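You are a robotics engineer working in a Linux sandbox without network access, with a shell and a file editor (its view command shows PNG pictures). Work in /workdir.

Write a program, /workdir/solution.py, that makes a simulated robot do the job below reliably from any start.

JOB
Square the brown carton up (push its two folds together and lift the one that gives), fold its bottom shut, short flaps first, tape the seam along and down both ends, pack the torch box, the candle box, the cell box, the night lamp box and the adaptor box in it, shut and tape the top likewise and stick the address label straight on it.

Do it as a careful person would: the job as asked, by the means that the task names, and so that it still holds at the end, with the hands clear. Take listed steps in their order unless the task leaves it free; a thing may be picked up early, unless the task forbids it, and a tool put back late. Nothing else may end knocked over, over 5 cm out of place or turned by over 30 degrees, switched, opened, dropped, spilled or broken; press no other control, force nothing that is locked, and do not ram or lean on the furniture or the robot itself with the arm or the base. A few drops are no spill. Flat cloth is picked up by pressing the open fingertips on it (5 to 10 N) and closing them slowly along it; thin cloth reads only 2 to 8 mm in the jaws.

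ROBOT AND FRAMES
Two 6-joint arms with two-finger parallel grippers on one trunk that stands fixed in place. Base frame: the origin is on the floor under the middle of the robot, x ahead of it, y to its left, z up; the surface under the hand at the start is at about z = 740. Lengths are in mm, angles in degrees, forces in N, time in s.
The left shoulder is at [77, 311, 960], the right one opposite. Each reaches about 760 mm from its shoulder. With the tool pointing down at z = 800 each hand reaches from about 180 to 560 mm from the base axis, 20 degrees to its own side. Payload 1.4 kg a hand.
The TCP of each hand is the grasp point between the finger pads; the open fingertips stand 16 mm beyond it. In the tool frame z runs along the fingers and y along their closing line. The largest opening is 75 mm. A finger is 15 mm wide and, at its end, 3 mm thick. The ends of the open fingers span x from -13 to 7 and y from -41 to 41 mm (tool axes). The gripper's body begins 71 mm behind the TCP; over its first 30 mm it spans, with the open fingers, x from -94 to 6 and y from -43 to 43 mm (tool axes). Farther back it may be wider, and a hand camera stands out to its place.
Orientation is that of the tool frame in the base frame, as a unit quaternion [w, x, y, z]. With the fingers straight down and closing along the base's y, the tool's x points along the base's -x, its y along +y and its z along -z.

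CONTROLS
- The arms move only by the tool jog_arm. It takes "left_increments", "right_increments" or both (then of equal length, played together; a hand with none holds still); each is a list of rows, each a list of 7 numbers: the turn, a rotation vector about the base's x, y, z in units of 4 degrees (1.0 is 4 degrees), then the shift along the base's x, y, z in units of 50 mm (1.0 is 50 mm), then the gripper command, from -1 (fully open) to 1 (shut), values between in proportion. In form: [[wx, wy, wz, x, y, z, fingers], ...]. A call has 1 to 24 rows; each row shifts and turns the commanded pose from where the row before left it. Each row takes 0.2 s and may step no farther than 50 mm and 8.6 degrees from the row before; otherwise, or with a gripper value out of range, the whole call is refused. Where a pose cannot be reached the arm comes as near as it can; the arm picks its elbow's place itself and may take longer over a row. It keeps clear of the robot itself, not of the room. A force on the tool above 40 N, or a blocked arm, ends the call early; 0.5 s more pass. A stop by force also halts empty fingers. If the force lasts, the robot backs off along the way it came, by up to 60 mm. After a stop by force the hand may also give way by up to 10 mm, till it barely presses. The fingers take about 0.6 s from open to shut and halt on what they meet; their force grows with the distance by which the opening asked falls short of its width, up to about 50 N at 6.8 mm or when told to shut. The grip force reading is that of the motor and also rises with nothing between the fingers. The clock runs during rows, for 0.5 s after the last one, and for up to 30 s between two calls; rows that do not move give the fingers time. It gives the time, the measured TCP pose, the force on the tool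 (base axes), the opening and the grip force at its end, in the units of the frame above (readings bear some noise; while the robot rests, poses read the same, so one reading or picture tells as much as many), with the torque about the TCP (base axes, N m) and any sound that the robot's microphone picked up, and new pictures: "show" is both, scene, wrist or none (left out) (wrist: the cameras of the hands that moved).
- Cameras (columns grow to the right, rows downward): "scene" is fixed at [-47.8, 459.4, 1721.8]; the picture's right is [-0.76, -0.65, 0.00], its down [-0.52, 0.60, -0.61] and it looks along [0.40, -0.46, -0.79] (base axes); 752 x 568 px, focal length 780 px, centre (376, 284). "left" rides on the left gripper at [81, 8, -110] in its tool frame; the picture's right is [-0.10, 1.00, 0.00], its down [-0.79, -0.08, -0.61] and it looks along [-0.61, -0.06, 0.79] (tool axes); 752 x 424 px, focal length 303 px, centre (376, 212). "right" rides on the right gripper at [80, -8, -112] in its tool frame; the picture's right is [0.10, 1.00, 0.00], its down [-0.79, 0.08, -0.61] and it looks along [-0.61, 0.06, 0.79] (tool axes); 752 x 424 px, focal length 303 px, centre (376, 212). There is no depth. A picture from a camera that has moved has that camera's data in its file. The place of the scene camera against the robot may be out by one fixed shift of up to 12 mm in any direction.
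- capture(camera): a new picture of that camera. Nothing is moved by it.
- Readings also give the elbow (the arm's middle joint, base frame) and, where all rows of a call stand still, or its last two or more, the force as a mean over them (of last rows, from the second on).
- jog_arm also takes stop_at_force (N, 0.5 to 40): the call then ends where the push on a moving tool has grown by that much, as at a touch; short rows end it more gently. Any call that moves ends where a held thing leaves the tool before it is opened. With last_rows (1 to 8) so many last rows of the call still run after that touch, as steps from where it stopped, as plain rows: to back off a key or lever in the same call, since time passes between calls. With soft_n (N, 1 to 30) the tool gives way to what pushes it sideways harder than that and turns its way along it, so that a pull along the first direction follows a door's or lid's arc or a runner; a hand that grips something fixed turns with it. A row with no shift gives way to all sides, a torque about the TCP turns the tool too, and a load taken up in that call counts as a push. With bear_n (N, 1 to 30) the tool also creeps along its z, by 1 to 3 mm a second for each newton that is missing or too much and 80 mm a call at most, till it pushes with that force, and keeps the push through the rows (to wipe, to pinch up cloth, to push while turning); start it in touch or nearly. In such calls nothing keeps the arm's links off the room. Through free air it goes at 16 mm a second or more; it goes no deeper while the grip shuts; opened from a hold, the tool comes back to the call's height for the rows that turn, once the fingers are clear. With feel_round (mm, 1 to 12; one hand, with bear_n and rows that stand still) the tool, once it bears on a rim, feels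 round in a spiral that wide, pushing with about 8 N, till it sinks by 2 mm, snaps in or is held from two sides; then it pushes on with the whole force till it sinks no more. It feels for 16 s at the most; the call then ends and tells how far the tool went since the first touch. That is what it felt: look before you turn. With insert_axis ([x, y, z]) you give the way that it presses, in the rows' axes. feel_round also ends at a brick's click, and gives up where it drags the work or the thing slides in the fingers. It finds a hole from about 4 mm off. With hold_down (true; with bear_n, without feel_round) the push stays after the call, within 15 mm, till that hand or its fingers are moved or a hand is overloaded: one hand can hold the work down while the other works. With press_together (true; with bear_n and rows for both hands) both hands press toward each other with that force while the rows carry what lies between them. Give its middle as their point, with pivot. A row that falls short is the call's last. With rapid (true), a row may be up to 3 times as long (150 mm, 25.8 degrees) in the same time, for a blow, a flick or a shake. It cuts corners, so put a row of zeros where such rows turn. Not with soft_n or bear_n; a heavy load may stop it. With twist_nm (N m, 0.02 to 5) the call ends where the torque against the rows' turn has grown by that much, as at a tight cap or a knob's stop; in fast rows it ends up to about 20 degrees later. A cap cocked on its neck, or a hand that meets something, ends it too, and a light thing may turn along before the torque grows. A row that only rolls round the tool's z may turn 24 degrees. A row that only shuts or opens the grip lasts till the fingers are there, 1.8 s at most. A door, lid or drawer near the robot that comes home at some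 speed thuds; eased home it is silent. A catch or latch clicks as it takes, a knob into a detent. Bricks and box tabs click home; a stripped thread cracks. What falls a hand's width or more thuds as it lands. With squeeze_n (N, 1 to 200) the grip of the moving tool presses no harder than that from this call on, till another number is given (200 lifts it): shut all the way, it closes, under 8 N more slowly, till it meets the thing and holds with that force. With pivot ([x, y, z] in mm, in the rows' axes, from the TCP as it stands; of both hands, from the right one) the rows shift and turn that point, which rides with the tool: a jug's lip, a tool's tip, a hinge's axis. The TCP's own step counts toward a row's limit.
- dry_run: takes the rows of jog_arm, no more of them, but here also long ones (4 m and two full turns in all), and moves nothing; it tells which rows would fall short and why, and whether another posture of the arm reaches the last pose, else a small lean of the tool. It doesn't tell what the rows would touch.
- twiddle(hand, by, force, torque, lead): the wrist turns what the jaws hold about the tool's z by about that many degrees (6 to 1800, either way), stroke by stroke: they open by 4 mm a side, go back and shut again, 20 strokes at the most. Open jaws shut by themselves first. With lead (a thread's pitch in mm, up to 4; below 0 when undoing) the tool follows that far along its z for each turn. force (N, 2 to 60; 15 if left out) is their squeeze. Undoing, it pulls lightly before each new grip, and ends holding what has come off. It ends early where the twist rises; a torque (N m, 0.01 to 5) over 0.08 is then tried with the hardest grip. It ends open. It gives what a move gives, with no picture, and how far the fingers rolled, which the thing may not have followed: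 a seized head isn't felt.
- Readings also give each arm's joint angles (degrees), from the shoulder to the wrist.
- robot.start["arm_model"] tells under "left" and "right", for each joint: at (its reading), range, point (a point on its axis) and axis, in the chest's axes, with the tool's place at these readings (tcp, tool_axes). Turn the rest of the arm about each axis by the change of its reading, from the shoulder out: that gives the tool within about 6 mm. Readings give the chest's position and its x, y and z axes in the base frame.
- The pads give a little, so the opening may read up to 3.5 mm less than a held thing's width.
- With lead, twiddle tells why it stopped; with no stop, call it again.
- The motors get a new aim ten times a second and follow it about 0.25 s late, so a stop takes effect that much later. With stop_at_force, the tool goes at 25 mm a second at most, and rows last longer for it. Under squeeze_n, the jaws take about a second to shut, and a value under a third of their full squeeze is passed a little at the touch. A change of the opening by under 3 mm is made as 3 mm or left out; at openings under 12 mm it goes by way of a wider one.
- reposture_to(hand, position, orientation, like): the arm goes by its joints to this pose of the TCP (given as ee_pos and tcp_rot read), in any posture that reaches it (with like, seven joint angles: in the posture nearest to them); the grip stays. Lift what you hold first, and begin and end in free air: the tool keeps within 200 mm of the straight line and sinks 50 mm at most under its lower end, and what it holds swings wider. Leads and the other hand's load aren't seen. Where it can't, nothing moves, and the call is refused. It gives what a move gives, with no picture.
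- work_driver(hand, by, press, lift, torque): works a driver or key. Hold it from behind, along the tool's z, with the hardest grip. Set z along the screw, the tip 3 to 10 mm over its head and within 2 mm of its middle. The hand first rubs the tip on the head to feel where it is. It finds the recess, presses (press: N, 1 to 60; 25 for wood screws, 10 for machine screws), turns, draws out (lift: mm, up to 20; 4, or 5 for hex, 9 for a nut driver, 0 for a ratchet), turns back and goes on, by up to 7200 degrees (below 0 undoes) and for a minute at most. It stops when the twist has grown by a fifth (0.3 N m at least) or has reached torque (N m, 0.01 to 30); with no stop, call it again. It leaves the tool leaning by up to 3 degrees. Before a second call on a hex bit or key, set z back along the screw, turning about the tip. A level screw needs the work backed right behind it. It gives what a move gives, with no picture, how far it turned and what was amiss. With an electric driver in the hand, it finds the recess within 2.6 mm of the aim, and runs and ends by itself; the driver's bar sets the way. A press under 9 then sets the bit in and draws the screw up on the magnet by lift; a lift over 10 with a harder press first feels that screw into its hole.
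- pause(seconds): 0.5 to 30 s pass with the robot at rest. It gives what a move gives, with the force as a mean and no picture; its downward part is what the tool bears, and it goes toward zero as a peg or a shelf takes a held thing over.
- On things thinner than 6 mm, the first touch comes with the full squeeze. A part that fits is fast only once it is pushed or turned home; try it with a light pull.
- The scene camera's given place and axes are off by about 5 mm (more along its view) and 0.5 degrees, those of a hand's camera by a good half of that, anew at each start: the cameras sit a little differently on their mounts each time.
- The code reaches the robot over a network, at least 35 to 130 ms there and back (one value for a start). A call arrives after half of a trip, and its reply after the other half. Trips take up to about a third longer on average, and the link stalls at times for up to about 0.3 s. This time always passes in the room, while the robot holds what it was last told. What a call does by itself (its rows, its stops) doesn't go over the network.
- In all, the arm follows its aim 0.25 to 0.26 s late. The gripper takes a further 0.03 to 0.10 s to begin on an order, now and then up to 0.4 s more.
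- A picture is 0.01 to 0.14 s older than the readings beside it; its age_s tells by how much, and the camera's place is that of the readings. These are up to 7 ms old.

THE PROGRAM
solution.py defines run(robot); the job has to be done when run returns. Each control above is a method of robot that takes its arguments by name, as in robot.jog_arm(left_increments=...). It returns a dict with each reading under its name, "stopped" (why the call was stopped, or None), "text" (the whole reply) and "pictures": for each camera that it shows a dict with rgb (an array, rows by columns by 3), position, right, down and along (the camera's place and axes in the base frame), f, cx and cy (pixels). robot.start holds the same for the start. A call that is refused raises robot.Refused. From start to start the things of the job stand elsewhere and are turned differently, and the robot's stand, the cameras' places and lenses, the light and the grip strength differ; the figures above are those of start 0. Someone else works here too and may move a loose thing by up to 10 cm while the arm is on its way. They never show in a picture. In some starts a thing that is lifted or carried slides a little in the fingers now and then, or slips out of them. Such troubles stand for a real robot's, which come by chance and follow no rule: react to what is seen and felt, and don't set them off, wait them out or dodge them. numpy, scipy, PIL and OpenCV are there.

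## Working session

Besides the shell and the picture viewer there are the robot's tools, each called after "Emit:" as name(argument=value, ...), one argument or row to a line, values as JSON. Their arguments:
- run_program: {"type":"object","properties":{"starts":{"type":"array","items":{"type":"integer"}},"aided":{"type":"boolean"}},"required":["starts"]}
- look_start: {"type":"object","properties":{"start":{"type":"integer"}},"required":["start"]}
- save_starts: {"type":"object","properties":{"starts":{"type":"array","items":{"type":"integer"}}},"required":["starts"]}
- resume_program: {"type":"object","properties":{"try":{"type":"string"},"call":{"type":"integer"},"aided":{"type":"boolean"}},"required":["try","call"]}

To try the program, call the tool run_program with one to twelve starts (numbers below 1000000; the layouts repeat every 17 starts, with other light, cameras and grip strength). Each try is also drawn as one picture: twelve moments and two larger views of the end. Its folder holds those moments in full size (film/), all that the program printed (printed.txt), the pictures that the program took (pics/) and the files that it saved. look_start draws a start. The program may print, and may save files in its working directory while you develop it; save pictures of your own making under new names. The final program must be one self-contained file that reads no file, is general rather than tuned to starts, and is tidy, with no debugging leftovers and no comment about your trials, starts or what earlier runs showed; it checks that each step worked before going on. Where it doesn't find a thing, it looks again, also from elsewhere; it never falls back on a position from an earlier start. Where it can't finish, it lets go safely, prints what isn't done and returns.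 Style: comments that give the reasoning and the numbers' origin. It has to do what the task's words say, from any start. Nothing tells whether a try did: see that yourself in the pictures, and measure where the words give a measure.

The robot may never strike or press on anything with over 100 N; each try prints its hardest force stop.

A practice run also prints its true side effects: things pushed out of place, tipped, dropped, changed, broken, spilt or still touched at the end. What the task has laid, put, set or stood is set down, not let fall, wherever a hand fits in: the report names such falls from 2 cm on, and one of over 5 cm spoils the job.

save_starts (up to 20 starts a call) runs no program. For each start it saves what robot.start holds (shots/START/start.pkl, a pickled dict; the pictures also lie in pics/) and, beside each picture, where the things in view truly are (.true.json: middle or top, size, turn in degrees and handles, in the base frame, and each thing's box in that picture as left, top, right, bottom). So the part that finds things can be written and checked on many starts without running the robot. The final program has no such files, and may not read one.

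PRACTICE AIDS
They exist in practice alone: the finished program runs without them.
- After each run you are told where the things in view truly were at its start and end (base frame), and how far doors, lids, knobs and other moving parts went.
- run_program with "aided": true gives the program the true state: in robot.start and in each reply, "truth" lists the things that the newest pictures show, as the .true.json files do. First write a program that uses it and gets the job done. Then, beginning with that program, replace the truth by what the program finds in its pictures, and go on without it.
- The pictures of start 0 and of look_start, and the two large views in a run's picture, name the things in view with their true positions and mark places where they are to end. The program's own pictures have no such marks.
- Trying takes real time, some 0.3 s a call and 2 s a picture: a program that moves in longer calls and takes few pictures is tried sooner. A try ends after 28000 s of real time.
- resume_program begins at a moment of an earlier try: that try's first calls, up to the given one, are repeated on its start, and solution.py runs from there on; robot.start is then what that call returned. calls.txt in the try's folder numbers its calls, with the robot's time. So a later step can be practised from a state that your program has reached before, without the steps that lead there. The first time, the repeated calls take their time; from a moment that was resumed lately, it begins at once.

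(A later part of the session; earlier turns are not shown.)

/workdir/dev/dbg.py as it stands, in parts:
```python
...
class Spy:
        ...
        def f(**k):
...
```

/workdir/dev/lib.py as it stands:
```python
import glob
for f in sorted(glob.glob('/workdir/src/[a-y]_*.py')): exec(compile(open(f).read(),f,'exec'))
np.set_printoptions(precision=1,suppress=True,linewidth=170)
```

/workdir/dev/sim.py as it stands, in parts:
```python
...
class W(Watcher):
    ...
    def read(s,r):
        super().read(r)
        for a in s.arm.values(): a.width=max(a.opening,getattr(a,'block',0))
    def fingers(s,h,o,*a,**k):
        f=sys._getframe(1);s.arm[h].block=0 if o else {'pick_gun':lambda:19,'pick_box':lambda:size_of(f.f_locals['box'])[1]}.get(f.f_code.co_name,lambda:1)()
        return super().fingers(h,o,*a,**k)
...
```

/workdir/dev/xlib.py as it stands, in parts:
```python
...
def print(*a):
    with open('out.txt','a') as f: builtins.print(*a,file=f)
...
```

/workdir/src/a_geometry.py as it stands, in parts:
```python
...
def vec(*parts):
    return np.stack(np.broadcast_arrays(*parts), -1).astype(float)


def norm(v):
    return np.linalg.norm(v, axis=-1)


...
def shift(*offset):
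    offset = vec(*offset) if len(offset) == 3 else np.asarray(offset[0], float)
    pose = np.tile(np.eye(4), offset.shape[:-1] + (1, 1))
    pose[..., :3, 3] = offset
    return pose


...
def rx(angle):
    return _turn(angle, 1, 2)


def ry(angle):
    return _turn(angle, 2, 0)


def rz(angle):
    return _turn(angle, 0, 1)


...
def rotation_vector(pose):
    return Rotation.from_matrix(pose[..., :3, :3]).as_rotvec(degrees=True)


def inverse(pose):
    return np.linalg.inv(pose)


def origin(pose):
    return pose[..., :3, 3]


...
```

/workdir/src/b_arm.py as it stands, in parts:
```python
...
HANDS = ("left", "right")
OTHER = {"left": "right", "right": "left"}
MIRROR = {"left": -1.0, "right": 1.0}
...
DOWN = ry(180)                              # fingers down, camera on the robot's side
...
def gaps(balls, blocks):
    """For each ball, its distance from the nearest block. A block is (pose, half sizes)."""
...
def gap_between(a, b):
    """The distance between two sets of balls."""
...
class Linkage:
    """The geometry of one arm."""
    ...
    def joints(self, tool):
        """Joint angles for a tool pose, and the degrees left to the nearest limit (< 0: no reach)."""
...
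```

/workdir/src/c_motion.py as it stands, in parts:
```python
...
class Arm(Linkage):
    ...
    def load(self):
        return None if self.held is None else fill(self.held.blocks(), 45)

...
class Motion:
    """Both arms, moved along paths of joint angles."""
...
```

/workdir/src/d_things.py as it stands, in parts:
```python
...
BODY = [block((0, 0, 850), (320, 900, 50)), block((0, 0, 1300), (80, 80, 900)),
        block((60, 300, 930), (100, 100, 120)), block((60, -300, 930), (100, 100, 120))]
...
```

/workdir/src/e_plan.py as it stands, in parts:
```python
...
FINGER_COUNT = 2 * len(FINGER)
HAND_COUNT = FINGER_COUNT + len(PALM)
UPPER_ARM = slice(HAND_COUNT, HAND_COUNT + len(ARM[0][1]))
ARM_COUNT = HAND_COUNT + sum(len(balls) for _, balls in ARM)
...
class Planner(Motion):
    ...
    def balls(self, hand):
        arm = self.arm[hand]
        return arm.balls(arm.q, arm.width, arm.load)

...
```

```bash
cd /workdir; cat dev/dbg.py dev/build.py dev/sim.py dev/pic.py; cat dev/e9.py; cat runs/042_start16/out.txt | tail -60
```

```text
import pickle, builtins, base64, time, traceback, sys
np.set_printoptions(precision=1, suppress=True, linewidth=200)
def log(*a):
    with open('out.txt','a') as f: builtins.print(*[round(float(x),1) if isinstance(x,(float,np.floating)) else x for x in a],file=f)
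def truth(rep): return {t['name']:t for t in rep.get('truth',[])}
def brief(T):
    o=[]
    for n,t in sorted(T.items()):
        if 'carton' not in n or 'leaflet' in n or 'inside' in n: continue
        if 'now' in t: o.append('' if abs(t['now'])<1.5 or 'back wall' in n else ''.join(w[0] for w in n.split()[2:])+f"={t['now']:.0f}")
        else: o.append(f"{[int(v) for v in t['centre']]} yaw {t.get('yaw')} tilt {t.get('tilt')}")
    return ' '.join(filter(None,o))
class Spy:
    """counts calls, logs unusual reply lines"""
    def __init__(s,r,n=0): s.r=r;s.n=n;s.start=r.start;s.Refused=r.Refused;s.T=truth(r.start);s.t=r.start.get('time',0);s.G=np.eye(4);s.last={k:v for k,v in r.start.items() if k.startswith(('left_','right_'))}
    def __getattr__(s,name):
        def f(**k):
            try: rep=getattr(s.r,name)(**k)
            except s.Refused as e: s.n+=1;log('  >> REFUSED',s.n,name,str(e)[:200]);raise
            s.n+=1;s.T.update(truth(rep));s.t=rep.get('time',s.t)
            if name=='capture':
                with open('shots.pkl','ab') as f: pickle.dump(dict(n=s.n,camera=k['camera'],truth=truth(rep),last=s.last,pic={a:b for a,b in rep.get('pictures',{}).get(k['camera'],{}).items() if a!='rgb'}),f)
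            else:
                s.last={k:v for k,v in rep.items() if k.startswith(('left_','right_'))}
                for l in rep['text'].split('\n'):
                    if l and not l.startswith(('left_','right_','chest','time','left joints allow','right joints allow','truth','stops so')): log('  >>',s.n,l[:200])
            return rep
        return f
def peek(bot,*cams):
    for c in cams or ('scene',): bot.robot.capture(camera=c)
    log('   #%d'%bot.robot.n,brief(bot.robot.T))
def judge(bot,name,thing):
    T=bot.robot.T;G=bot.robot.G;o=['   see #%d %s %.2f'%(bot.robot.n,name,thing.proof)]
    if name=='carton':
        o+=[origin(thing.pose).round(),heading(thing.pose),'c',thing.corner,thing.flaps[0].round()]
        if 'brown carton' in T: o+=['err',min((place(G@thing.wall(s),(CARD/2,0,0))-T['brown carton']['centre'] for s in (LEFT,RIGHT)),key=norm).round(),'|',brief(T)]
    else:
        t=T.get({'gun':'red tape gun','feeder':'address label'}.get(name,name));o+=[origin(thing.pose).round(),heading(thing.pose)]
        if t: o+=['err',(place(G@thing.pose,(93.3,17.5,0) if name=='gun' else (0,0,0))-t['centre']).round(),wrap(heading(G@thing.pose)-t['yaw'],90),'tilt',t.get('tilt')]
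    log(*o)
def state(bot):
    th=lambda t:None if t is None else (type(t).__name__,vars(t))
    return dict(things={n:th(t) for n,t in bot.things.items()},cams={n:vars(c) for n,c in bot.cameras.items()},G=bot.robot.G,
        arms={h:dict({k:v for k,v in vars(a).items() if k not in('ideal',)},held=th(a.held)) for h,a in bot.arm.items()},
        rest={k:v for k,v in vars(bot).items() if k not in('robot','arm','things','cameras','reply')},n=bot.robot.n)
def restore(bot,S):
    def th(t):
        if t is None: return None
        o=object.__new__(globals()[t[0]]);vars(o).update(t[1]);return o
    bot.things={n:th(t) for n,t in S['things'].items()};vars(bot).update(S['rest']);bot.robot.G=S['G'];bot.robot.n=S['n']
    for n,c in S['cams'].items(): vars(bot.cameras[n]).update(c)
    for h,a in S['arms'].items(): vars(bot.arm[h]).update(a,held=th(a['held']))
def explain(risk,row):
    g=globals();old=g['nearness'];o=[]
    def spy(gap,scale):
        v=old(gap,scale)
        if np.max(v)>.1:
            n=sys._getframe(1).f_code.co_name
            o.append(f"{ {('<genexpr>',2):'finger',('<genexpr>',4):'palm',('<genexpr>',7):'arm',('<genexpr>',5):'load',('risk',3):'joint',('risk',5):'pair'}.get((n,scale),n+str(scale))}:{np.min(gap):.0f}")
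        if sys._getframe(1).f_code.co_name=='risk' and scale==3: o.insert(len(o)-(np.max(v)>.1),'|')
        return v
    g['nearness']=spy;risk(row[None]);g['nearness']=old;log('     why',*o)
#--
_glance=Watcher.glance
def glance(bot,name,cameras,*a,**k):
    with open('glances.pkl','ab') as f: pickle.dump((bot.robot.n,name,tuple(cameras),state(bot)),f)
    return _glance(bot,name,cameras,*a,**k)
Watcher.glance=glance
def debug_run(robot,first=0,last=99,S=None,tries=9):
    spy=Spy(robot);t0=time.process_time();end='all done'
    if S:
        a=Motion.anchor;Motion.anchor=lambda *a:None;bot=Watcher(spy);Motion.anchor=a;restore(bot,pickle.loads(base64.b64decode(S)))
    else: bot=Watcher(spy)
    k=-1;name='survey'
    try:
        if not S:
            bot.survey();t=spy.T.get('brown carton')
            if t:
                c=Carton(np.eye(4),2.);P=shift(*t['centre'][:2],TABLE+CARD)@rz(t['yaw']+90)@np.array([[0,0,-1,0],[-1,0,0,0],[0,1,0,0],[0,0,0,1.]])@shift(-origin(c.wall(RIGHT)))
                spy.G=P@inverse(bot.things['carton'].pose)
            log('gauge',origin(spy.G),heading(spy.G),*[a.offset for a in bot.arm.values()])
            for n,t in bot.things.items(): judge(bot,n,t)
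        for k,(name,step,n) in list(enumerate(STEPS))[first:last]:
            log('== %d %s call %d t=%.0f cpu=%.0f'%(k,name,spy.n,spy.t,time.process_time()-t0));pickle.dump(state(bot),open('state_%d.pkl'%k,'wb'))
            perform(bot,step,min(n,tries))
        pickle.dump(state(bot),open('state_%d.pkl'%(k+1),'wb'));log('== end call %d t=%.0f cpu=%.0f'%(spy.n,spy.t,time.process_time()-t0))
        bot.rest(*HANDS)
    except (Trouble,robot.Refused) as e: end='%d %s: %s'%(k,name,e)
    except Exception: end=traceback.format_exc()[-900:]
    peek(bot);log('END',end)
"""python dev/build.py final | debug [--to K] [--tries N] [--resume RUN K] [extra.py]"""
import sys,glob,re,base64,pickle
A=sys.argv[1:];src=''.join(open(f).read() for f in sorted(glob.glob('/workdir/src/[a-z]_*.py')))
def opt(k,d): return A[A.index(k)+1] if k in A else d
if A[0]=='final': src=''.join(l for l in src.splitlines(True) if '# DEBUG' not in l)
else:
    S=None;first=0
    if '--resume' in A:
        run,first=A[A.index('--resume')+1:][:2];b=open(f'/workdir/runs/{run}/state_{first}.pkl','rb').read();S=base64.b64encode(b);print('resume at call',pickle.loads(b)['n'])
    src+='\n'+open('/workdir/dev/dbg.py').read()+f"\ndef run(robot): debug_run(robot,{first},{opt('--to',99)},{S!r},{opt('--tries',9)})\n"
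    for a in A:
        if a.endswith('.py'): src+=open('/workdir/dev/'+a).read()
compile(src,'s','exec');open('/workdir/solution.py','w').write(src)
"""offline planning check: python dev/sim.py LAYOUT... [--to N] ; perfect robot, vision = expectation. log in /tmp/sim_N.txt"""
import sys,time,pickle,json,glob,traceback,builtins
exec(open('/workdir/dev/lib.py').read());exec(compile(open('/workdir/src/z_run.py').read(),'z_run','exec'));exec(open('/workdir/dev/data.py').read());exec('def explain'+open('/workdir/dev/dbg.py').read().split('def explain')[1].split('\n#--')[0])
from multiprocessing import Pool
def log(*a): builtins.print(*[round(float(x),1) if isinstance(x,(float,np.floating)) else x for x in a],file=OUT,flush=True)
peek=judge=lambda *a,**k:None
class R:
    class Refused(Exception): pass
    def __init__(s,st): s.start=st;s.s={k:v for k,v in st.items() if k.startswith(('left_','right_'))};s.s.update(text='heard: rip snap',stopped=None);s.t=0;s.n=0;s.pics=0
    def jog_arm(s,**k):
        for h in HANDS:
            for r in k.get(h+'_increments',[]):
                assert norm(np.array(r[3:6]))<=1 and norm(np.array(r[:3]))*4<=8.6
                s.s[h+'_ee_pos']=np.array(s.s[h+'_ee_pos'])+np.array(r[3:6])*50;s.s[h+'_tcp_rot']=np.roll((Rotation.from_rotvec(np.array(r[:3])*4,degrees=True)*Rotation.from_quat(np.roll(s.s[h+'_tcp_rot'],-1))).as_quat(),1);n=len(k[h+'_increments'])
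        s.t+=.6+.2*n;s.n+=1;return dict(s.s)
    def reposture_to(s,**k): return dict(s.s)
    def pause(s,seconds): s.t+=seconds;return dict(s.s)
def pin_ledge(b,bed,row): b.move({'left':pin(bed,row,0,4)[0]});return 0
Arm.lead=lambda s,q,p:0*q
FRICTION*=0
class W(Watcher):
    def view(s,n): s.robot.pics+=1
    def glance(s,n,c,*a,**k): s.robot.pics+=len(c);return True
    def check_hold(s,h,c): s.robot.pics+=len(c)
    def read(s,r):
        super().read(r)
        for a in s.arm.values(): a.width=max(a.opening,getattr(a,'block',0))
    def fingers(s,h,o,*a,**k):
        f=sys._getframe(1);s.arm[h].block=0 if o else {'pick_gun':lambda:19,'pick_box':lambda:size_of(f.f_locals['box'])[1]}.get(f.f_code.co_name,lambda:1)()
        return super().fingers(h,o,*a,**k)
    def move(s,poses,*a,**k):
        for h,p in poses.items():
            q,m=s.arm[h].joints(np.reshape(p,(-1,4,4)))
            if m.min()<1: log('!! IK',sys._getframe(1).f_code.co_name,sys._getframe(1).f_lineno,h,q[m.argmin()],m.min())
        return super().move(poses,*a,**k)
def world(i):
    st=pickle.load(open(f'/workdir/shots/{i}/start.pkl','rb'));b=W(R(st))
    for h in HANDS: b.cameras[h].mount=View(b.cameras[h],st['pictures'][h],b.arm).mount
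    P={n:t.pose for n,t in pickle.load(open(f'/tmp/040_start{i}.pkl','rb'))[0].items()} if not os.path.exists(f'/workdir/dev/lay/{i}.pkl') else pickle.load(open(f'/workdir/dev/lay/{i}.pkl','rb'))
    b.things={n:Carton(p,2.) if n=='carton' else box_at(n,p) if n in BOXES else globals()[n+'_at'](p) for n,p in P.items()};return b
def opt(k,d): return int(sys.argv[sys.argv.index(k)+1]) if k in sys.argv else d
def one(i):
    global OUT;OUT=open(f'/tmp/sim_{i}.txt','w');t0=time.time();k0=opt('--from',0);b=pickle.load(open(f'/tmp/sim_{i}_{k0}.pkl','rb')) if k0 else world(i);end='ok'
    try:
        for k,(n,f,_) in list(enumerate(STEPS))[k0:opt('--to',99)]:
            log('==',k,n,'t=%.0f cpu=%.0f'%(b.robot.t,time.time()-t0));f(b,0);pickle.dump(b,open(f'/tmp/sim_{i}_{k+1}.pkl','wb'))
    except Trouble as e: end=f'{k} {n}: {e}'
    except Exception: end=traceback.format_exc()[-700:]
    L=open(f'/tmp/sim_{i}.txt').read().split('\n');bad=[re.sub(r'\[.*\]','',l).strip()[5:]+' ('+L[j+1].strip()[4:90]+')' if 'plan' in l else l[:90] for j,l in enumerate(L) if '!!' in l or ' risk ' in l and float(l.split()[-1])>opt('--over',8)/10]
    builtins.print(i,end,'sim %.0fs calls %d pics %d cpu %.0fs'%(b.robot.t,b.robot.n,b.robot.pics,time.time()-t0),*['\n     '+x for x in bad],flush=True)
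import re
if __name__=='__main__': Pool(2).map(one,[int(a) for a in sys.argv[1].split(',')],1)
"""python dev/pic.py cols scale [@l,t,r,b] RUN:n,n,n ...  -> /tmp/m.png  (RUN like 41.12)"""
import sys,cv2,numpy as np,pickle,glob,os
exec(open('/workdir/dev/data.py').read().split('def rgb')[0])
cols,k=int(sys.argv[1]),float(sys.argv[2]);ims=[];crop=None
if os.path.exists('/tmp/m.png'): os.remove('/tmp/m.png')
for a in sys.argv[3:]:
    if a[0]=='@': crop=[int(v) for v in a[1:].split(',')] if a[1:] else None;continue
    r,ns=a.split(':');S=shots('%03d_start%s'%(int(r.split('.')[0]),r.split('.')[1]))
    for n in ns.split(','):
        s=min(S,key=lambda s:abs(s['n']-int(n)));im=cv2.imread(s['file'])
        if crop: im=im[crop[1]:crop[3],crop[0]:crop[2]]
        im=np.uint8(255*(cv2.resize(im,None,fx=k,fy=k,interpolation=cv2.INTER_AREA if k<1 else cv2.INTER_CUBIC)/255.)**.8);cv2.putText(im,'%s #%d'%(r,s['n']),(3,14),0,.5,(0,255,255));ims.append(im)
h,w=(max(i.shape[j] for i in ims) for j in (0,1));ims=[np.pad(i,((0,h-i.shape[0]),(0,w-i.shape[1]),(0,0))) for i in ims]
while len(ims)%cols: ims.append(ims[0]*0)
cv2.imwrite('/tmp/m.png',np.vstack([np.hstack(ims[i:i+cols]) for i in range(0,len(ims),cols)]))
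def run(robot):
    x = X(robot)
    T=brief(x)
    c=np.array(T['brown carton']['centre']); c[2]=740; A=rz(T['brown carton']['yaw']+90)
    W=lambda a,b,z: c+A@[a,b,z]
    RL=A@ry(-25)@rz(-90)@DOWN
    RR=A@rx(35)@DOWN;lo=np.array([-3,-18,16.])
    x.go(right=tip(W(0,-274,50),RR,lo),gr=36,gl=0)
    x.go(left=[tip(W(-60,20,100),RL),tip(W(-137,20,30),RL),tip(W(-137,20,5),RL)],tag='a')
    settle(x,left=tip(W(-137,20,7),RL))
    x.go(left=(x.cmd['left'][0]+A@[20,0,0],RL),v=20,tag='b')
    x.go(left=(x.cmd['left'][0]+A@[0,0,-25],RL),v=30,tag='c')
    x.go(right=[tip(W(0,-274,-2),RR,lo),tip(W(0,-246,-2),RR,lo)],v=50,tag='d')
    def arc(t,Ft=3,Fr=6,out=0):
        r=np.array([0,-np.cos(np.radians(t)),np.sin(np.radians(t))]);tg=np.array([0,r[2],-r[1]])
        p=np.array([0,-110,3.5])+(150+out)*r+[0,21/np.tan(np.radians(max(t,55))),-21+3.5];p[2]=max(p[2],0)
        return push('right',tip(W(*p),RR,lo),A@(Ft*tg-Fr*r),lo)
    for t in (15,30,45,60,75,90):
        x.go(right=[arc(t-7),arc(t)],v=40,tag=str(t),show='scene'); brief(x)
    x.go(left=[(x.cmd['left'][0]+[-15,0,50],RL),(x.cmd['left'][0]+[-15,120,100],RL)],show='scene'); brief(x)
    x.go(left=jpath(x,'left',cam_pose('left',W(-50,0,75),330,-50,35)),show='both'); brief(x)
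    for t in (105,120,135):
        x.go(right=[arc(t-7),arc(t)],v=40,tag=str(t),show='scene'); brief(x)
    x.go(right=[arc(t,0,0,10) for t in (120,105,90,75,60)],v=60,show='scene'); brief(x)
    x.go(right=arc(60,0,0,60),left=x.cmd['left'],hold=15,show='both'); brief(x)
    x.save()
   see #43 table 0.74 [ 696. -198.  740.] -0.5
   see #43 gun 0.98 [ 458. -524.  769.] 2.5 err [ 0. -1. -0.] 0.7 tilt 0
   see #43 feeder 0.93 [ 741. -361.  815.] 0.4 err [-1.  0.  0.] 0.7 tilt 0
   see #43 board 0.93 [891. -37. 873.] -0.3
   see #43 torch box 0.96 [411. 261. 759.] 34.2 err [-1.  2.  0.] 0.4 tilt 0
   see #43 candle box 0.87 [600. 136. 755.] -74.4 err [0. 2. 0.] -0.2 tilt 0
   see #43 cell box 0.93 [724. 148. 752.] -31.5 err [0. 1. 0.] -0.3 tilt 0
   see #43 night lamp box 0.95 [570. 260. 760.] 3.0 err [-0.  2.  0.] 0.2 tilt 0
   see #43 adaptor box 0.97 [704. -37. 760.] 78.3 err [0. 1. 0.] -0.5 tilt 0
== 0 squaring the carton call 43 t=63 cpu=14
   see #48 carton 0.98 [ 522. -192.  746.] -90.1 c 1.6 [0. 0. 0. 0.] err [-1. -2.  0.] | [510, -115, 742] yaw -90.0 tilt 0 lw=2
  plan stand the carton [517.7 -15.9 -32.2] risk 0.48
     why | | | | | | | |
  plan reach the adaptor box [ -9.9  49.    7.2   2.6 477.3 183.5 -19.7] risk 0.44
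     why risk150:184 | | | | |
  by right 90
   see #52 adaptor box 0.94 [704. -37. 760.] -11.6 err [0. 1. 0.] -0.3 tilt 0
  width 68.1
  plan square up [ 19.4  -1.7  17.1  34.9  21.  -28.6  13. ] risk 0.17
  slid [-123.8   14.6   14.1]
  pin 1.7 7.0 1.5 8.4
   #78 [510, -115, 742] yaw -90.0 tilt 0 lw=2
  slid [-123.1   16.5    8.9]
  pin 1.7 4.5 2.4 2.7
   #87 [512, -115, 742] yaw -91.0 tilt 0 lw=2
   12.3 [  1.2 -11.4  -4.5] [-123.1   19.7    2.8]
   23.0 [  6.4 -12.3  -4.8] [-122.1   20.1    2.8]
   #93 [514, -111, 742] yaw -89.0 tilt 0 lw=17
   33.6 [ 4.3 -5.2 -5.9] [-122.    20.2    2.9]
   44.3 [  4.4  -1.1 -16.2] [-120.9   20.6    2.8]
   55.0 [ 12.3  -0.4 -28.6] [-117.8   21.2    4.3]
   #97 [519, -103, 749] yaw -86.0 tilt 4 bbf=8 lw=39 rbf=-4
   see #105 carton 0.96 [ 535. -174.  769.] -86.6 c 14.5 [0. 0. 0. 0.] err [-1.  2.  6.] | [519, -103, 742] yaw -86.0 tilt 0 bbf=2 lw=15
  plan square up [ 50.   -1.5 -17.5  34.1   9.  -36.   12.8] risk 0.14
   26.6 [-2.  -5.   0.3] [-121.1   -9.1   -7.1]
   #114 [519, -103, 742] yaw -86.0 tilt 0 bbf=2 lw=29
   38.6 [-1.6 -3.4  0.9] [-121.1   -9.1   -7.1]
   50.7 [-2.  -1.2 -0.5] [-121.1   -9.1   -7.1]
   62.7 [-1.   2.3 -8.2] [-121.1   -9.    -7.2]
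   74.8 [ -1.1   5.4 -13. ] [-121.1   -9.    -7.2]
   86.8 [-1.1  4.7 -3.2] [-121.1   -9.1   -7.3]
   98.9 [-0.9  6.4  0.6] [-121.1   -9.1   -7.3]
   110.9 [-1.1  7.4 -0.7] [-121.1   -9.1   -7.3]
   123.0 [-1.   7.2 -4.2] [-121.1   -9.2   -7.3]
   135.0 [-0.6  9.1 -1.2] [-121.1   -9.1   -7.3]
   #124 [519, -103, 742] yaw -86.0 tilt 0 bbf=2 lw=135
   see #132 carton 0.39 [ 510. -162.  812.] -101.5 c 45.6 [-3. -2. -2. -1.] err [109. -69. -90.] | [399, -40, 847] yaw -109.0 tilt 41 lw=89 rw=89
   see #137 carton 0.40 [ 344. -205.  782.] 171.7 c 27.4 [-1.  1.  6. -4.] err [-143. -293. -145.] | [540, 79, 891] yaw -56.0 tilt 97 lw=85 rw=85
   see #142 carton 0.40 [599. 137. 827.] 22.3 c 97.4 [ 1. -7. -2. -3.] err [ 43. 140.  29.] | [535, -3, 874] yaw -50.0 tilt 92 lw=85 rw=85
   see #147 carton 0.62 [ 600. -753.  823.] -78.8 c 76.7 [ 0.  0.  1. -7.] err [  35. -752. -127.] | [549, 17, 875] yaw -23.0 tilt 105 lw=74 rw=74
!! TROUBLE the carton can't be found
   #148 [549, 17, 875] yaw -23.0 tilt 105 lw=74 rw=74
   see #157 carton 0.23 [678. -31. 825.] -81.2 c 73.6 [0. 0. 0. 0.] err [119. -67.  24.] | [549, 17, 875] yaw -23.0 tilt 105 ltf=2 lw=74 rw=74
   see #162 carton 0.30 [717.  85. 825.] 91.1 c 88.0 [0. 0. 0. 0.] err [50. 45. -3.] | [653, 44, 905] yaw -7.0 tilt 154 lw=68 rw=68
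   see #167 carton 0.37 [819.  79. 825.] -13.4 c 76.9 [0. 0. 0. 0.] err [169.  33.  -5.] | [653, 44, 905] yaw -7.0 tilt 154 lw=68 rw=68
   see #172 carton 0.29 [1040.  253.  825.] -13.4 c 81.4 [0. 0. 0. 0.] err [384. 209.  -4.] | [653, 44, 905] yaw -7.0 tilt 154 lw=68 rw=68
!! TROUBLE the carton can't be found
   #173 [653, 44, 905] yaw -7.0 tilt 154 lw=68 rw=68
   #178 [653, 44, 905] yaw -7.0 tilt 154 lw=68 rw=68
END 0 squaring the carton: the carton can't be found
```

```bash
cd /workdir; python dev/pic.py 2 0.8 42.16:124,130,131,132; sed -n 118,135p runs/042_start16/calls.txt | cut -c1-200
```

```text
118 189.9 s jog_arm
119 191.2 s jog_arm
120 192.4 s jog_arm
121 193.6 s jog_arm
122 194.8 s jog_arm
123 196.0 s jog_arm
124 196.1 s capture
125 201.7 s pause
126 204.5 s jog_arm
127 208.2 s jog_arm
128 211.6 s jog_arm
129 213.9 s jog_arm
130 214.0 s capture
131 214.1 s capture
132 214.3 s capture
133 220.6 s jog_arm
134 223.1 s jog_arm
135 223.2 s capture
```

View /tmp/m.png

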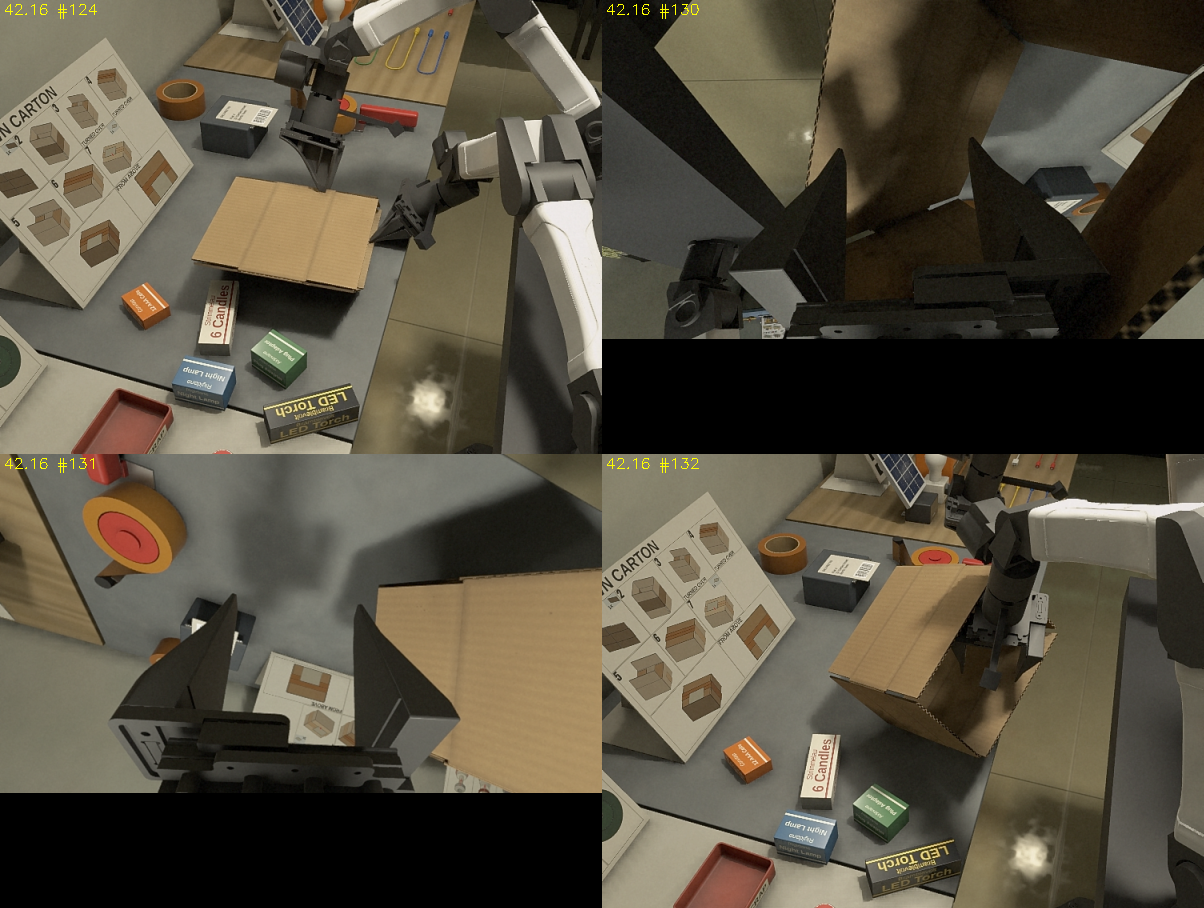

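```bash
cd /workdir
grep -n -B2 -A3 "robot's body" runs/042_start5/out.txt runs/042_start14/out.txt | cut -c1-260 | head -60; cat dev/data.py | head -40
```

```text
runs/042_start5/out.txt-27-  plan square up [ 34.7 -11.8   1.3  36.5  -3.6 -26.5   2.6] risk 0.41
runs/042_start5/out.txt-28-     why | | | | | | | | | |
runs/042_start5/out.txt:29:  >> 83 left hand out of reach, approached as far as the arm can: row 7 (row 7: the arm would meet the robot's body; short by 8.0 mm and 2.0 degrees)
runs/042_start5/out.txt-30-   24.7 [-1.7  8.7  8.7] [-141.3    9.    -7.2]
runs/042_start5/out.txt-31-   #89 [419, 80, 747] yaw -87.0 tilt 3 bbf=2 lw=13 rw=15
runs/042_start5/out.txt-32-   37.0 [-1.   8.3 10.5] [-141.3    9.    -7.2]
--
runs/042_start5/out.txt-41-  plan square up [ 34.6  -3.9 -14.6  34.5   3.3 -30.2   0.7] risk 0.45
runs/042_start5/out.txt-42-     why | | | | | | | | | |
runs/042_start5/out.txt:43:  >> 113 left hand out of reach, approached as far as the arm can: row 8 (row 8: the arm would meet the robot's body; short by 11.0 mm and 2.0 degrees)
runs/042_start5/out.txt-44-   23.8 [ 0.2  9.8 10.6] [-148.4   -6.4  -12.3]
runs/042_start5/out.txt-45-   #119 [419, 89, 742] yaw -88.0 tilt 0 lw=9 rw=9
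runs/042_start5/out.txt-46-   36.2 [-1.1  9.6 14.2] [-148.5   -6.4  -12.3]
--
runs/042_start5/out.txt-57-  plan square up [ 32.7  -4.2 -18.3  35.5  -2.3 -24.9   0. ] risk 0.48
runs/042_start5/out.txt-58-     why | | | | | | | | | |
runs/042_start5/out.txt:59:  >> 149 left hand out of reach, approached as far as the arm can: row 8 (row 8: the arm would meet the robot's body; short by 11.0 mm and 2.0 degrees)
runs/042_start5/out.txt-60-   25.0 [-0.2  9.2 10.3] [-147.   -14.5  -10.3]
runs/042_start5/out.txt-61-   #155 [419, 89, 742] yaw -88.0 tilt 0 lw=9 rw=9
runs/042_start5/out.txt-62-   37.3 [ 0.3  9.5 12.8] [-147.   -14.5  -10.3]
--
runs/042_start5/out.txt-70-  plan square up [ 32.1  -5.6 -15.   34.  -10.  -22.8   2.1] risk 0.43
runs/042_start5/out.txt-71-     why | | | | | | | | | |
runs/042_start5/out.txt:72:  >> 178 left hand out of reach, approached as far as the arm can: row 7 (row 7: the arm would meet the robot's body; short by 7.0 mm and 1.0 degrees)
runs/042_start5/out.txt-73-   25.5 [-0.1  9.3 10. ] [-144.7   -7.4   -9. ]
runs/042_start5/out.txt-74-   #184 [419, 89, 742] yaw -88.0 tilt 0 lw=9 rw=9
runs/042_start5/out.txt-75-   37.7 [ 1.1 10.8 11.4] [-144.7   -7.4   -9. ]
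--
runs/042_start5/out.txt-84-  plan square up [ 30.5  -5.8 -19.9  37.9  -7.  -20.1   1.1] risk 0.49
runs/042_start5/out.txt-85-     why | | | | | | | | | |
runs/042_start5/out.txt:86:  >> 209 left hand out of reach, approached as far as the arm can: row 6 (row 6: the arm would meet the robot's body; short by 8.0 mm and 2.0 degrees)
runs/042_start5/out.txt-87-   25.7 [ 1.3  8.2 10.9] [-144.   -14.6   -8.3]
runs/042_start5/out.txt-88-   #215 [419, 89, 742] yaw -88.0 tilt 0 lw=9 rw=9
runs/042_start5/out.txt-89-   37.9 [ 0.5  8.1 12.8] [-144.   -14.6   -8.3]
--
runs/042_start14/out.txt-54-   see #135 carton 0.73 [ 474. -180.  769.] -73.6 c 13.8 [0. 0. 0. 0.] err [ 2. -2.  8.] | [447, -109, 742] yaw -73.0 tilt 0 bbf=2 lw=15 rw=15
runs/042_start14/out.txt-55-  plan square up [ 47.7  -7.6 -10.2  33.   15.7 -27.9  11.7] risk 0.21
runs/042_start14/out.txt:56:  >> 140 left hand out of reach, approached as far as the arm can: row 9 (row 9: the arm would meet the robot's body; short by 8.0 mm and 1.0 degrees)
runs/042_start14/out.txt-57-   25.9 [-4.7 12.9  4.6] [-121.5   -7.6   -0.6]
runs/042_start14/out.txt-58-   #146 [442, -98, 742] yaw -73.0 tilt 0 bbf=2 lw=29 rw=29
runs/042_start14/out.txt-59-   38.0 [-2.3 14.   5.2] [-121.1   -7.5   -0. ]
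import pickle,glob,os
def shots(run):
    d=f'/workdir/runs/{run}';o=[];f=open(d+'/shots.pkl','rb')
    try:
        while 1: o.append(pickle.load(f))
    except EOFError: pass
    P=sorted(glob.glob(d+'/pics/*.png'),key=lambda p:int(os.path.basename(p).split('_')[0]))[-len(o):]
    for s,p in zip(o,P):
        assert s['camera'] in os.path.basename(p),(s['n'],p);s['file']=p
    return o
def rgb(s): return cv2.imread(s['file'])[...,::-1]
def truths(S):
    T={}
    for s in S: T.update(s['truth'])
    return T
R40=[f'040_start{i}' for i in (0,1,2,3,4,6,7,8,9,10,11,13)]
import time
log=lambda *a:None
explain=lambda *a:None
class FR:
    def __init__(s,last): s.start=last
def mkview(s,cams):
    return View(cams[s['camera']],dict(s['pic'],rgb=rgb(s)),Motion(FR(s['last'])).arm)
def flat_at(x,y,yaw):
    c=Carton(np.eye(4),2.);P=shift(x,y,TABLE+CARD)@rz(yaw)@np.array([[0,0,-1,0],[-1,0,0,0],[0,1,0,0],[0,0,0,1.]])
    c.pose=P@shift(-origin(c.wall(RIGHT)));return c
def draw(V,S,out,cols=2,scale=1,crop=None):
    ims=[]
    for v,s in zip(V,S):
        im=cv2.resize(cv2.imread(s['file']),None,fx=scale,fy=scale,interpolation=cv2.INTER_CUBIC);pts=[]
        for l,o in fit_once.lines:
            if l.view is v:
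                for p,ok in zip(l.pixels+l.normals*o[:,None],l.match(o,1.2)[1]>.4): cv2.circle(im,np.int32(np.round((p+.5)*scale-.5)).tolist(),1,(0,255,0) if ok else (255,0,255),-1);pts.append(p*scale)
        if crop:
            if not pts: continue
            im=cv2.getRectSubPix(im,crop,tuple(np.mean(pts,0).round()))
        else: im=im[:int(424*scale)] if im.shape[0]<=424*scale+1 else im[int(72*scale):int(72*scale)+int(424*scale)]
        ims.append(im)
    while len(ims)%cols: ims.append(ims[0]*0)
    cv2.imwrite(out,np.vstack([np.hstack(ims[i:i+cols]) for i in range(0,len(ims),cols)]))
```

```bash
cd /workdir; cat > dev/p1.py <<'E'
def run(robot):
    bot=Motion(robot);rng=np.random.default_rng(int(robot.start['left_ee_pos'][0]*10));out=[]
    def rows(h,way,op):
        way=np.concatenate([[bot.arm[h].command],way]);t=rotation_vector(way[1:]@inverse(way[:-1]))/4
        return np.hstack([t,np.diff(origin(way),axis=0)/50,np.full((len(t),1),1-2*op/75)]).tolist()
    def att(h,lean): return rz(rng.uniform(-50,50)+35*MIRROR[h])@ry(-rng.uniform(*lean))@rx(rng.uniform(-35,35))@rz(rng.uniform(-120,120))@DOWN
    for op in (0,75):
      for h in HANDS: bot.fingers(h,op)
      n=0
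      while n<150:
        h=HANDS[n%2];P=shift(rng.uniform(330,420),-MIRROR[h]*rng.uniform(-150,450),rng.uniform(660,900))@att(h,(-25,75))
        way=np.array([shift(-9*k,0,0)@P for k in range(22)]);q,m=bot.arm[h].joints(way)
        g=gaps(bot.arm[h].balls(q,op)[:,np.r_[:HAND_COUNT,UPPER_ARM.stop:ARM_COUNT]],BODY).min(-1)
        if m.min()<3 or g[0]<60 or g[-1]>-5 or gap_between(bot.arm[h].balls(q,op),bot.arm[OTHER[h]].balls(bot.arm[OTHER[h]].q,75)).min()<80: continue
        way=np.concatenate([[shift(0,0,940-P[2,3])@P],way]);n+=1
        try: out.append(('body',op,{h:way},robot.dry_run(**{h+'_increments':rows(h,way,op)})['text']))
        except robot.Refused as e: out.append(('ref',op,0,str(e)))
      n=0
      while n<150:
        c=vec(rng.uniform(330,520),rng.uniform(-60,60),rng.uniform(800,980));W={}
        for h in HANDS:
            P=shift(c+rng.uniform(-50,50,3))@att(h,(-10,55));W[h]=np.array([shift(0,-MIRROR[h]*(160-8*k),0)@P for k in range(22)])
        Q={h:bot.arm[h].joints(W[h]) for h in HANDS};g=gap_between(*[bot.arm[h].balls(Q[h][0],op) for h in HANDS])
        if min(Q[h][1].min() for h in HANDS)<3 or g[0]<80 or g[-1]>0: continue
        W={h:np.concatenate([[shift(0,-MIRROR[h]*90,0)@w[0]],w]) for h,w in W.items()};n+=1
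        try: out.append(('pair',op,W,robot.dry_run(**{h+'_increments':rows(h,W[h],op) for h in HANDS})['text']))
        except robot.Refused as e: out.append(('ref',op,0,str(e)))
    pickle.dump(out,open('probe.pkl','wb'))
E
python dev/build.py debug p1.py
```

```text
(no output)
```

Emit:
run_program(
  starts=[5,0],
)

```text
start 5: the program ran to its end; ended at 43 s after 606 calls; force stops 0; side effects: none; picture: runs/043_start5/film.png
truly, at the start (base frame, mm): brown carton middle [410.0, 35.0, 742.0], turned -90.0 degrees; torch box middle [402.0, 399.0, 759.0], turned -8.0 degrees; brown carton inside top [365.0, 35.0, 818.0], turned -90.0 degrees; candle box middle [284.0, 288.0, 755.0], turned 93.0 degrees; cell box middle [648.0, 256.0, 752.0], turned -21.0 degrees; night lamp box middle [490.0, 240.0, 760.0], turned -4.0 degrees; adaptor box middle [606.0, 55.0, 760.0], turned -100.0 degrees; address label middle [630.0, -210.0, 815.0], turned -90.0 degrees; brown carton back bottom flap middle [321.0, -115.0, 751.0], turned to 0.0 degrees (shut 90.0, open 0.0); brown carton front bottom flap middle [321.0, 35.0, 742.0], turned to 0.0 degrees (shut 90.0, open 0.0); brown carton left bottom flap middle [325.0, 70.0, 748.0], turned to 0.0 degrees (shut 90.0, open 0.0); brown carton back wall middle [410.0, -115.0, 751.0], turned to 178.0 degrees (shut 90.0, open 0.0); brown carton left wall middle [410.0, 70.0, 748.0], turned to 2.0 degrees (shut 90.0, open 0.0); brown carton back top flap middle [499.0, -115.0, 751.0], turned to 0.0 degrees (shut 90.0, open 0.0); brown carton front top flap middle [499.0, 35.0, 742.0], turned to 0.0 degrees (shut 90.0, open 0.0); brown carton left top flap middle [495.0, 70.0, 748.0], turned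 to 0.0 degrees (shut 90.0, open 0.0)
truly, at the end (base frame, mm): brown carton middle [410.0, 35.0, 742.0], turned -90.0 degrees; torch box middle [402.0, 399.0, 759.0], turned -8.0 degrees; brown carton inside top [365.0, 35.0, 818.0], turned -90.0 degrees; candle box middle [284.0, 288.0, 755.0], turned 93.0 degrees; cell box middle [648.0, 256.0, 752.0], turned -21.0 degrees; night lamp box middle [490.0, 240.0, 760.0], turned -4.0 degrees; adaptor box middle [606.0, 55.0, 760.0], turned -100.0 degrees; address label middle [630.0, -210.0, 815.0], turned -90.0 degrees; brown carton back bottom flap middle [321.0, -115.0, 751.0], turned to 0.0 degrees (shut 90.0, open 0.0); brown carton front bottom flap middle [321.0, 35.0, 742.0], turned to 0.0 degrees (shut 90.0, open 0.0); brown carton left bottom flap middle [325.0, 70.0, 748.0], turned to 0.0 degrees (shut 90.0, open 0.0); brown carton back wall middle [410.0, -115.0, 751.0], turned to 178.0 degrees (shut 90.0, open 0.0); brown carton left wall middle [410.0, 70.0, 748.0], turned to 2.0 degrees (shut 90.0, open 0.0); brown carton back top flap middle [499.0, -115.0, 751.0], turned to 0.0 degrees (shut 90.0, open 0.0); brown carton front top flap middle [499.0, 35.0, 742.0], turned to 0.0 degrees (shut 90.0, open 0.0); brown carton left top flap middle [495.0, 70.0, 748.0], turned to 0.0 degrees (shut 90.0, open 0.0)
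truly, parts that move: brown carton back bottom flap turns from 90 (shut) to 0 (open) degrees: 0 at the start, 0 to 0 on the way, 0 at the end; brown carton front bottom flap turns from 90 (shut) to 0 (open) degrees: 0 at the start, 0 to 0 on the way, 0 at the end; brown carton left bottom flap turns from 90 (shut) to 0 (open) degrees: 0 at the start, 0 to 0 on the way, 0 at the end; brown carton back wall turns from 90 (shut) to 0 (open) degrees: 178 at the start, 178 to 178 on the way, 178 at the end; brown carton left wall turns from 90 (shut) to 0 (open) degrees: 2 at the start, 2 to 2 on the way, 2 at the end; brown carton back top flap turns from 90 (shut) to 0 (open) degrees: 0 at the start, 0 to 0 on the way, 0 at the end; brown carton front top flap turns from 90 (shut) to 0 (open) degrees: 0 at the start, 0 to 0 on the way, 0 at the end; brown carton left top flap turns from 90 (shut) to 0 (open) degrees: 0 at the start, 0 to 0 on the way, 0 at the end

start 0: the program ran to its end; ended at 47 s after 606 calls; force stops 0; side effects: none; picture: runs/043_start0/film.png
truly, at the start (base frame, mm): brown carton middle [357.0, -87.0, 742.0], turned -98.0 degrees; torch box middle [278.0, 232.0, 759.0], turned 166.0 degrees; brown carton inside top [313.0, -81.0, 818.0], turned -98.0 degrees; candle box middle [258.0, 123.0, 755.0], turned 158.0 degrees; cell box middle [394.0, 113.0, 752.0], turned -142.0 degrees; night lamp box middle [498.0, 177.0, 760.0], turned 177.0 degrees; adaptor box middle [508.0, 80.0, 760.0], turned -115.0 degrees; address label middle [618.0, -350.0, 815.0], turned -74.0 degrees; leaking battery middle [325.0, 430.0, 771.0], turned -90.0 degrees; brown carton back wall middle [337.0, -236.0, 751.0], turned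 to 178.0 degrees (shut 90.0, open 0.0); lantern globe middle [405.0, 580.0, 834.0], turned -90.0 degrees; brown carton back top flap middle [425.0, -247.0, 751.0], turned to 0.0 degrees (shut 90.0, open 0.0); brown carton back bottom flap middle [249.0, -224.0, 751.0], turned to 0.0 degrees (shut 90.0, open 0.0); screw collar middle [405.0, 580.0, 797.0], turned -90.0 degrees; brown carton left wall middle [361.0, -52.0, 748.0], turned to 2.0 degrees (shut 90.0, open 0.0); brown carton front top flap middle [445.0, -99.0, 742.0], turned to 0.0 degrees (shut 90.0, open 0.0)
truly, at the end (base frame, mm): brown carton middle [357.0, -87.0, 742.0], turned -98.0 degrees; torch box middle [278.0, 232.0, 759.0], turned 166.0 degrees; brown carton inside top [313.0, -81.0, 818.0], turned -98.0 degrees; candle box middle [258.0, 123.0, 755.0], turned 158.0 degrees; cell box middle [394.0, 113.0, 752.0], turned -142.0 degrees; night lamp box middle [498.0, 177.0, 760.0], turned 177.0 degrees; adaptor box middle [508.0, 80.0, 760.0], turned -115.0 degrees; address label middle [618.0, -350.0, 815.0], turned -74.0 degrees; leaking battery middle [325.0, 430.0, 771.0], turned -90.0 degrees; brown carton back wall middle [337.0, -236.0, 751.0], turned to 178.0 degrees (shut 90.0, open 0.0); lantern globe middle [405.0, 580.0, 834.0], turned -90.0 degrees; brown carton back top flap middle [425.0, -247.0, 751.0], turned to 0.0 degrees (shut 90.0, open 0.0); brown carton back bottom flap middle [249.0, -224.0, 751.0], turned to 0.0 degrees (shut 90.0, open 0.0); screw collar middle [405.0, 580.0, 797.0], turned -90.0 degrees; brown carton left wall middle [361.0, -52.0, 748.0], turned to 2.0 degrees (shut 90.0, open 0.0); brown carton front top flap middle [445.0, -99.0, 742.0],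 turned to 0.0 degrees (shut 90.0, open 0.0)
truly, parts that move: brown carton back wall turns from 90 (shut) to 0 (open) degrees: 178 at the start, 178 to 178 on the way, 178 at the end; brown carton back top flap turns from 90 (shut) to 0 (open) degrees: 0 at the start, 0 to 0 on the way, 0 at the end; brown carton back bottom flap turns from 90 (shut) to 0 (open) degrees: 0 at the start, 0 to 0 on the way, 0 at the end; brown carton left wall turns from 90 (shut) to 0 (open) degrees: 2 at the start, 2 to 2 on the way, 2 at the end; brown carton front top flap turns from 90 (shut) to 0 (open) degrees: 0 at the start, 0 to 0 on the way, 0 at the end
```

```bash
cd /workdir; python - <<'E'
import pickle,collections,re
o=pickle.load(open('runs/043_start5/probe.pkl','rb'))
print(collections.Counter(x[0] for x in o))
for i in (0,1,2,3,150,151,152): print(o[i][0],o[i][3][:520],'\n')
E
```

```text
Counter({'body': 300, 'pair': 300})
body left hand would fall short: row 22, 23 (row 22: the arm would meet the robot's body; short by 7.0 mm and 0.0 degrees; no clear posture reaches the last pose from here) 

body right hand would fall short: row 14, 15, 16, 17, 18, 19, 20, 21, 22, 23 (row 14: the arm would meet the robot's body; short by 11.0 mm and 0.0 degrees; no clear posture reaches the last pose from here) 

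body left hand would fall short: row 23 (row 23: the arm would meet the robot's body; short by 11.0 mm and 0.0 degrees; no clear posture reaches the last pose from here) 

body right hand would fall short: row 20, 21, 22, 23 (row 20: the arm would meet the robot's body; short by 9.0 mm and 0.0 degrees; no clear posture reaches the last pose from here) 

pair every row is in reach 

pair every row is in reach 

pair left hand would fall short: row 21 (row 21: the arm would meet the other arm; short by 3.0 mm and 0.0 degrees; another posture of the arm reaches the last pose) 
```

```bash
cd /workdir; export OMP_NUM_THREADS=1 OPENBLAS_NUM_THREADS=1; cat > dev/p2.py <<'E'
exec(open('/workdir/dev/lib.py').read())
import pickle,re,collections
O=sum([pickle.load(open(f'/workdir/runs/043_start{s}/probe.pkl','rb')) for s in (5,0)],[])
L={h:Linkage(h) for h in HANDS}
def part(i): return 'finger' if i<FINGER_COUNT else ['rail']*12+['motor']*4+['stalk']*6+['cam'] and (['rail']*12+['motor']*4+['stalk']*6+['cam']+['upper']*4+['fore']*6+['wrist']*2)[i-FINGER_COUNT]
B=[];P=[];free=[]
for kind,op,W,t in O:
    m=re.findall(r"\(row (\d+): the arm would meet the (robot's body|other arm)",t)
    k=min([int(a)-1 for a,b in m if (b[0]=='r')==(kind=='body')],default=None)
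    if k is None or k<2: free.append((kind,op,W,t));continue
    (B if kind=='body' else P).append((op,{h:L[h].joints(shift((origin(w[k-1])-origin(w[k]))/2)@w[k])[0] for h,w in W.items()}))
if __name__=='__main__':
    print(len(B),len(P),collections.Counter((f[0],f[3][:22]) for f in free))
    R=collections.defaultdict(list)
    for op,Q in B:
        (h,q),=Q.items();b=L[h].balls(q,op);g=gaps(b,BODY);g[UPPER_ARM]=999;i=g.argmin();R[part(i),op,'below' if b[i,2]<825 else 'level' if b[i,2]<875 else 'above'].append(g[i])
    for k,v in sorted(R.items()): print(k,len(v),np.percentile(v,[0,25,50,75,100]).round())
    R=collections.defaultdict(list)
    for op,Q in P:
        a,b=[L[h].balls(Q[h],op) for h in HANDS];d=norm(a[:,None,:3]-b[None,:,:3])-a[:,None,3]-b[None,:,3];i,j=np.unravel_index(d.argmin(),d.shape);R[tuple(sorted((part(i),part(j))))].append(d.min())
    for k,v in sorted(R.items()): print(k,len(v),np.percentile(v,[0,25,50,75,100]).round())
E
python dev/p2.py
```

```text
464 212 Counter({('pair', 'every row is in reach'): 342, ('body', 'left hand would fall s'): 47, ('body', 'every row is in reach'): 46, ('body', 'right hand would fall '): 43, ('pair', 'right hand would fall '): 28, ('pair', 'left hand would fall s'): 18})
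('cam', 0, 'above') 46 [-19. -13.  -4.   1.  12.]
('cam', 0, 'below') 25 [-11.   0.   3.   6.  21.]
('cam', 0, 'level') 51 [-27.  -9.  -5.  -1.   8.]
('cam', 75, 'above') 31 [-22. -11.  -6.  -2.   8.]
('cam', 75, 'below') 25 [-14.  -1.   7.  13.  31.]
('cam', 75, 'level') 39 [-23. -12.  -7.  -1.   6.]
('finger', 0, 'above') 6 [-9. -5. -0.  4.  5.]
('finger', 0, 'below') 1 [6. 6. 6. 6. 6.]
('finger', 0, 'level') 17 [-10.  -8.  -1.   3.   8.]
('finger', 75, 'above') 13 [-8. -5. -2. -0.  3.]
('finger', 75, 'below') 15 [ 1.  4. 12. 16. 27.]
('finger', 75, 'level') 63 [-14.  -1.   3.   6.  11.]
('fore', 0, 'above') 3 [-5. -0.  5.  6.  8.]
('fore', 0, 'below') 2 [20. 23. 26. 29. 32.]
('fore', 0, 'level') 2 [11. 12. 13. 14. 15.]
('fore', 75, 'above') 13 [ 1.  3.  6. 10. 15.]
('fore', 75, 'below') 1 [17. 17. 17. 17. 17.]
('fore', 75, 'level') 6 [ 8. 10. 12. 16. 20.]
('motor', 0, 'above') 8 [-14. -12.  -6.  -2.  -1.]
('motor', 0, 'below') 8 [-4.  6.  7.  9. 25.]
('motor', 0, 'level') 17 [-5. -1.  6. 13. 25.]
('motor', 75, 'above') 9 [-8. -4. -1. 15. 26.]
('motor', 75, 'below') 6 [-5.  2.  6. 13. 25.]
('motor', 75, 'level') 11 [-6. -2.  4. 11. 22.]
('rail', 0, 'above') 8 [-8. -7. -5. -1.  5.]
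('rail', 0, 'below') 4 [4. 5. 7. 9. 9.]
('rail', 0, 'level') 22 [-10.  -4.  -1.   1.   3.]
('rail', 75, 'above') 1 [7. 7. 7. 7. 7.]
('rail', 75, 'below') 3 [17. 20. 24. 26. 28.]
('rail', 75, 'level') 3 [-2.  1.  4.  6.  7.]
('stalk', 0, 'above') 1 [9. 9. 9. 9. 9.]
('stalk', 0, 'level') 1 [-2. -2. -2. -2. -2.]
('stalk', 75, 'below') 1 [28. 28. 28. 28. 28.]
('stalk', 75, 'level') 1 [6. 6. 6. 6. 6.]
('wrist', 0, 'above') 1 [-19. -19. -19. -19. -19.]
('cam', 'cam') 4 [-29. -11.  -4.  -1.   8.]
('cam', 'finger') 6 [-21. -14. -10.  -6.  -4.]
('cam', 'motor') 10 [-23. -21. -14. -12. -10.]
('cam', 'rail') 3 [-25. -21. -17. -16. -15.]
('cam', 'stalk') 5 [-21. -20. -15. -12.  -6.]
('cam', 'wrist') 12 [-17. -11.  -9.  -2.   6.]
('finger', 'finger') 21 [-18. -17. -14. -12.  -0.]
('finger', 'motor') 23 [-30. -20. -18. -15.  -7.]
('finger', 'rail') 33 [-21. -15. -10.  -6.   4.]
('finger', 'stalk') 4 [-18. -14.  -9.  -4.  -2.]
('finger', 'wrist') 11 [-5.  4. 11. 14. 16.]
('fore', 'wrist') 1 [12. 12. 12. 12. 12.]
('motor', 'rail') 12 [-34. -19. -17. -11.  27.]
('motor', 'stalk') 1 [-20. -20. -20. -20. -20.]
('motor', 'wrist') 6 [-1.  5.  8. 10. 25.]
('rail', 'rail') 6 [-14. -12.  -7.  -1.  15.]
('rail', 'wrist') 24 [-15.   3.   6.   9.  13.]
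('stalk', 'wrist') 1 [1. 1. 1. 1. 1.]
('wrist', 'wrist') 29 [-17.   1.   7.  11.  19.]
```

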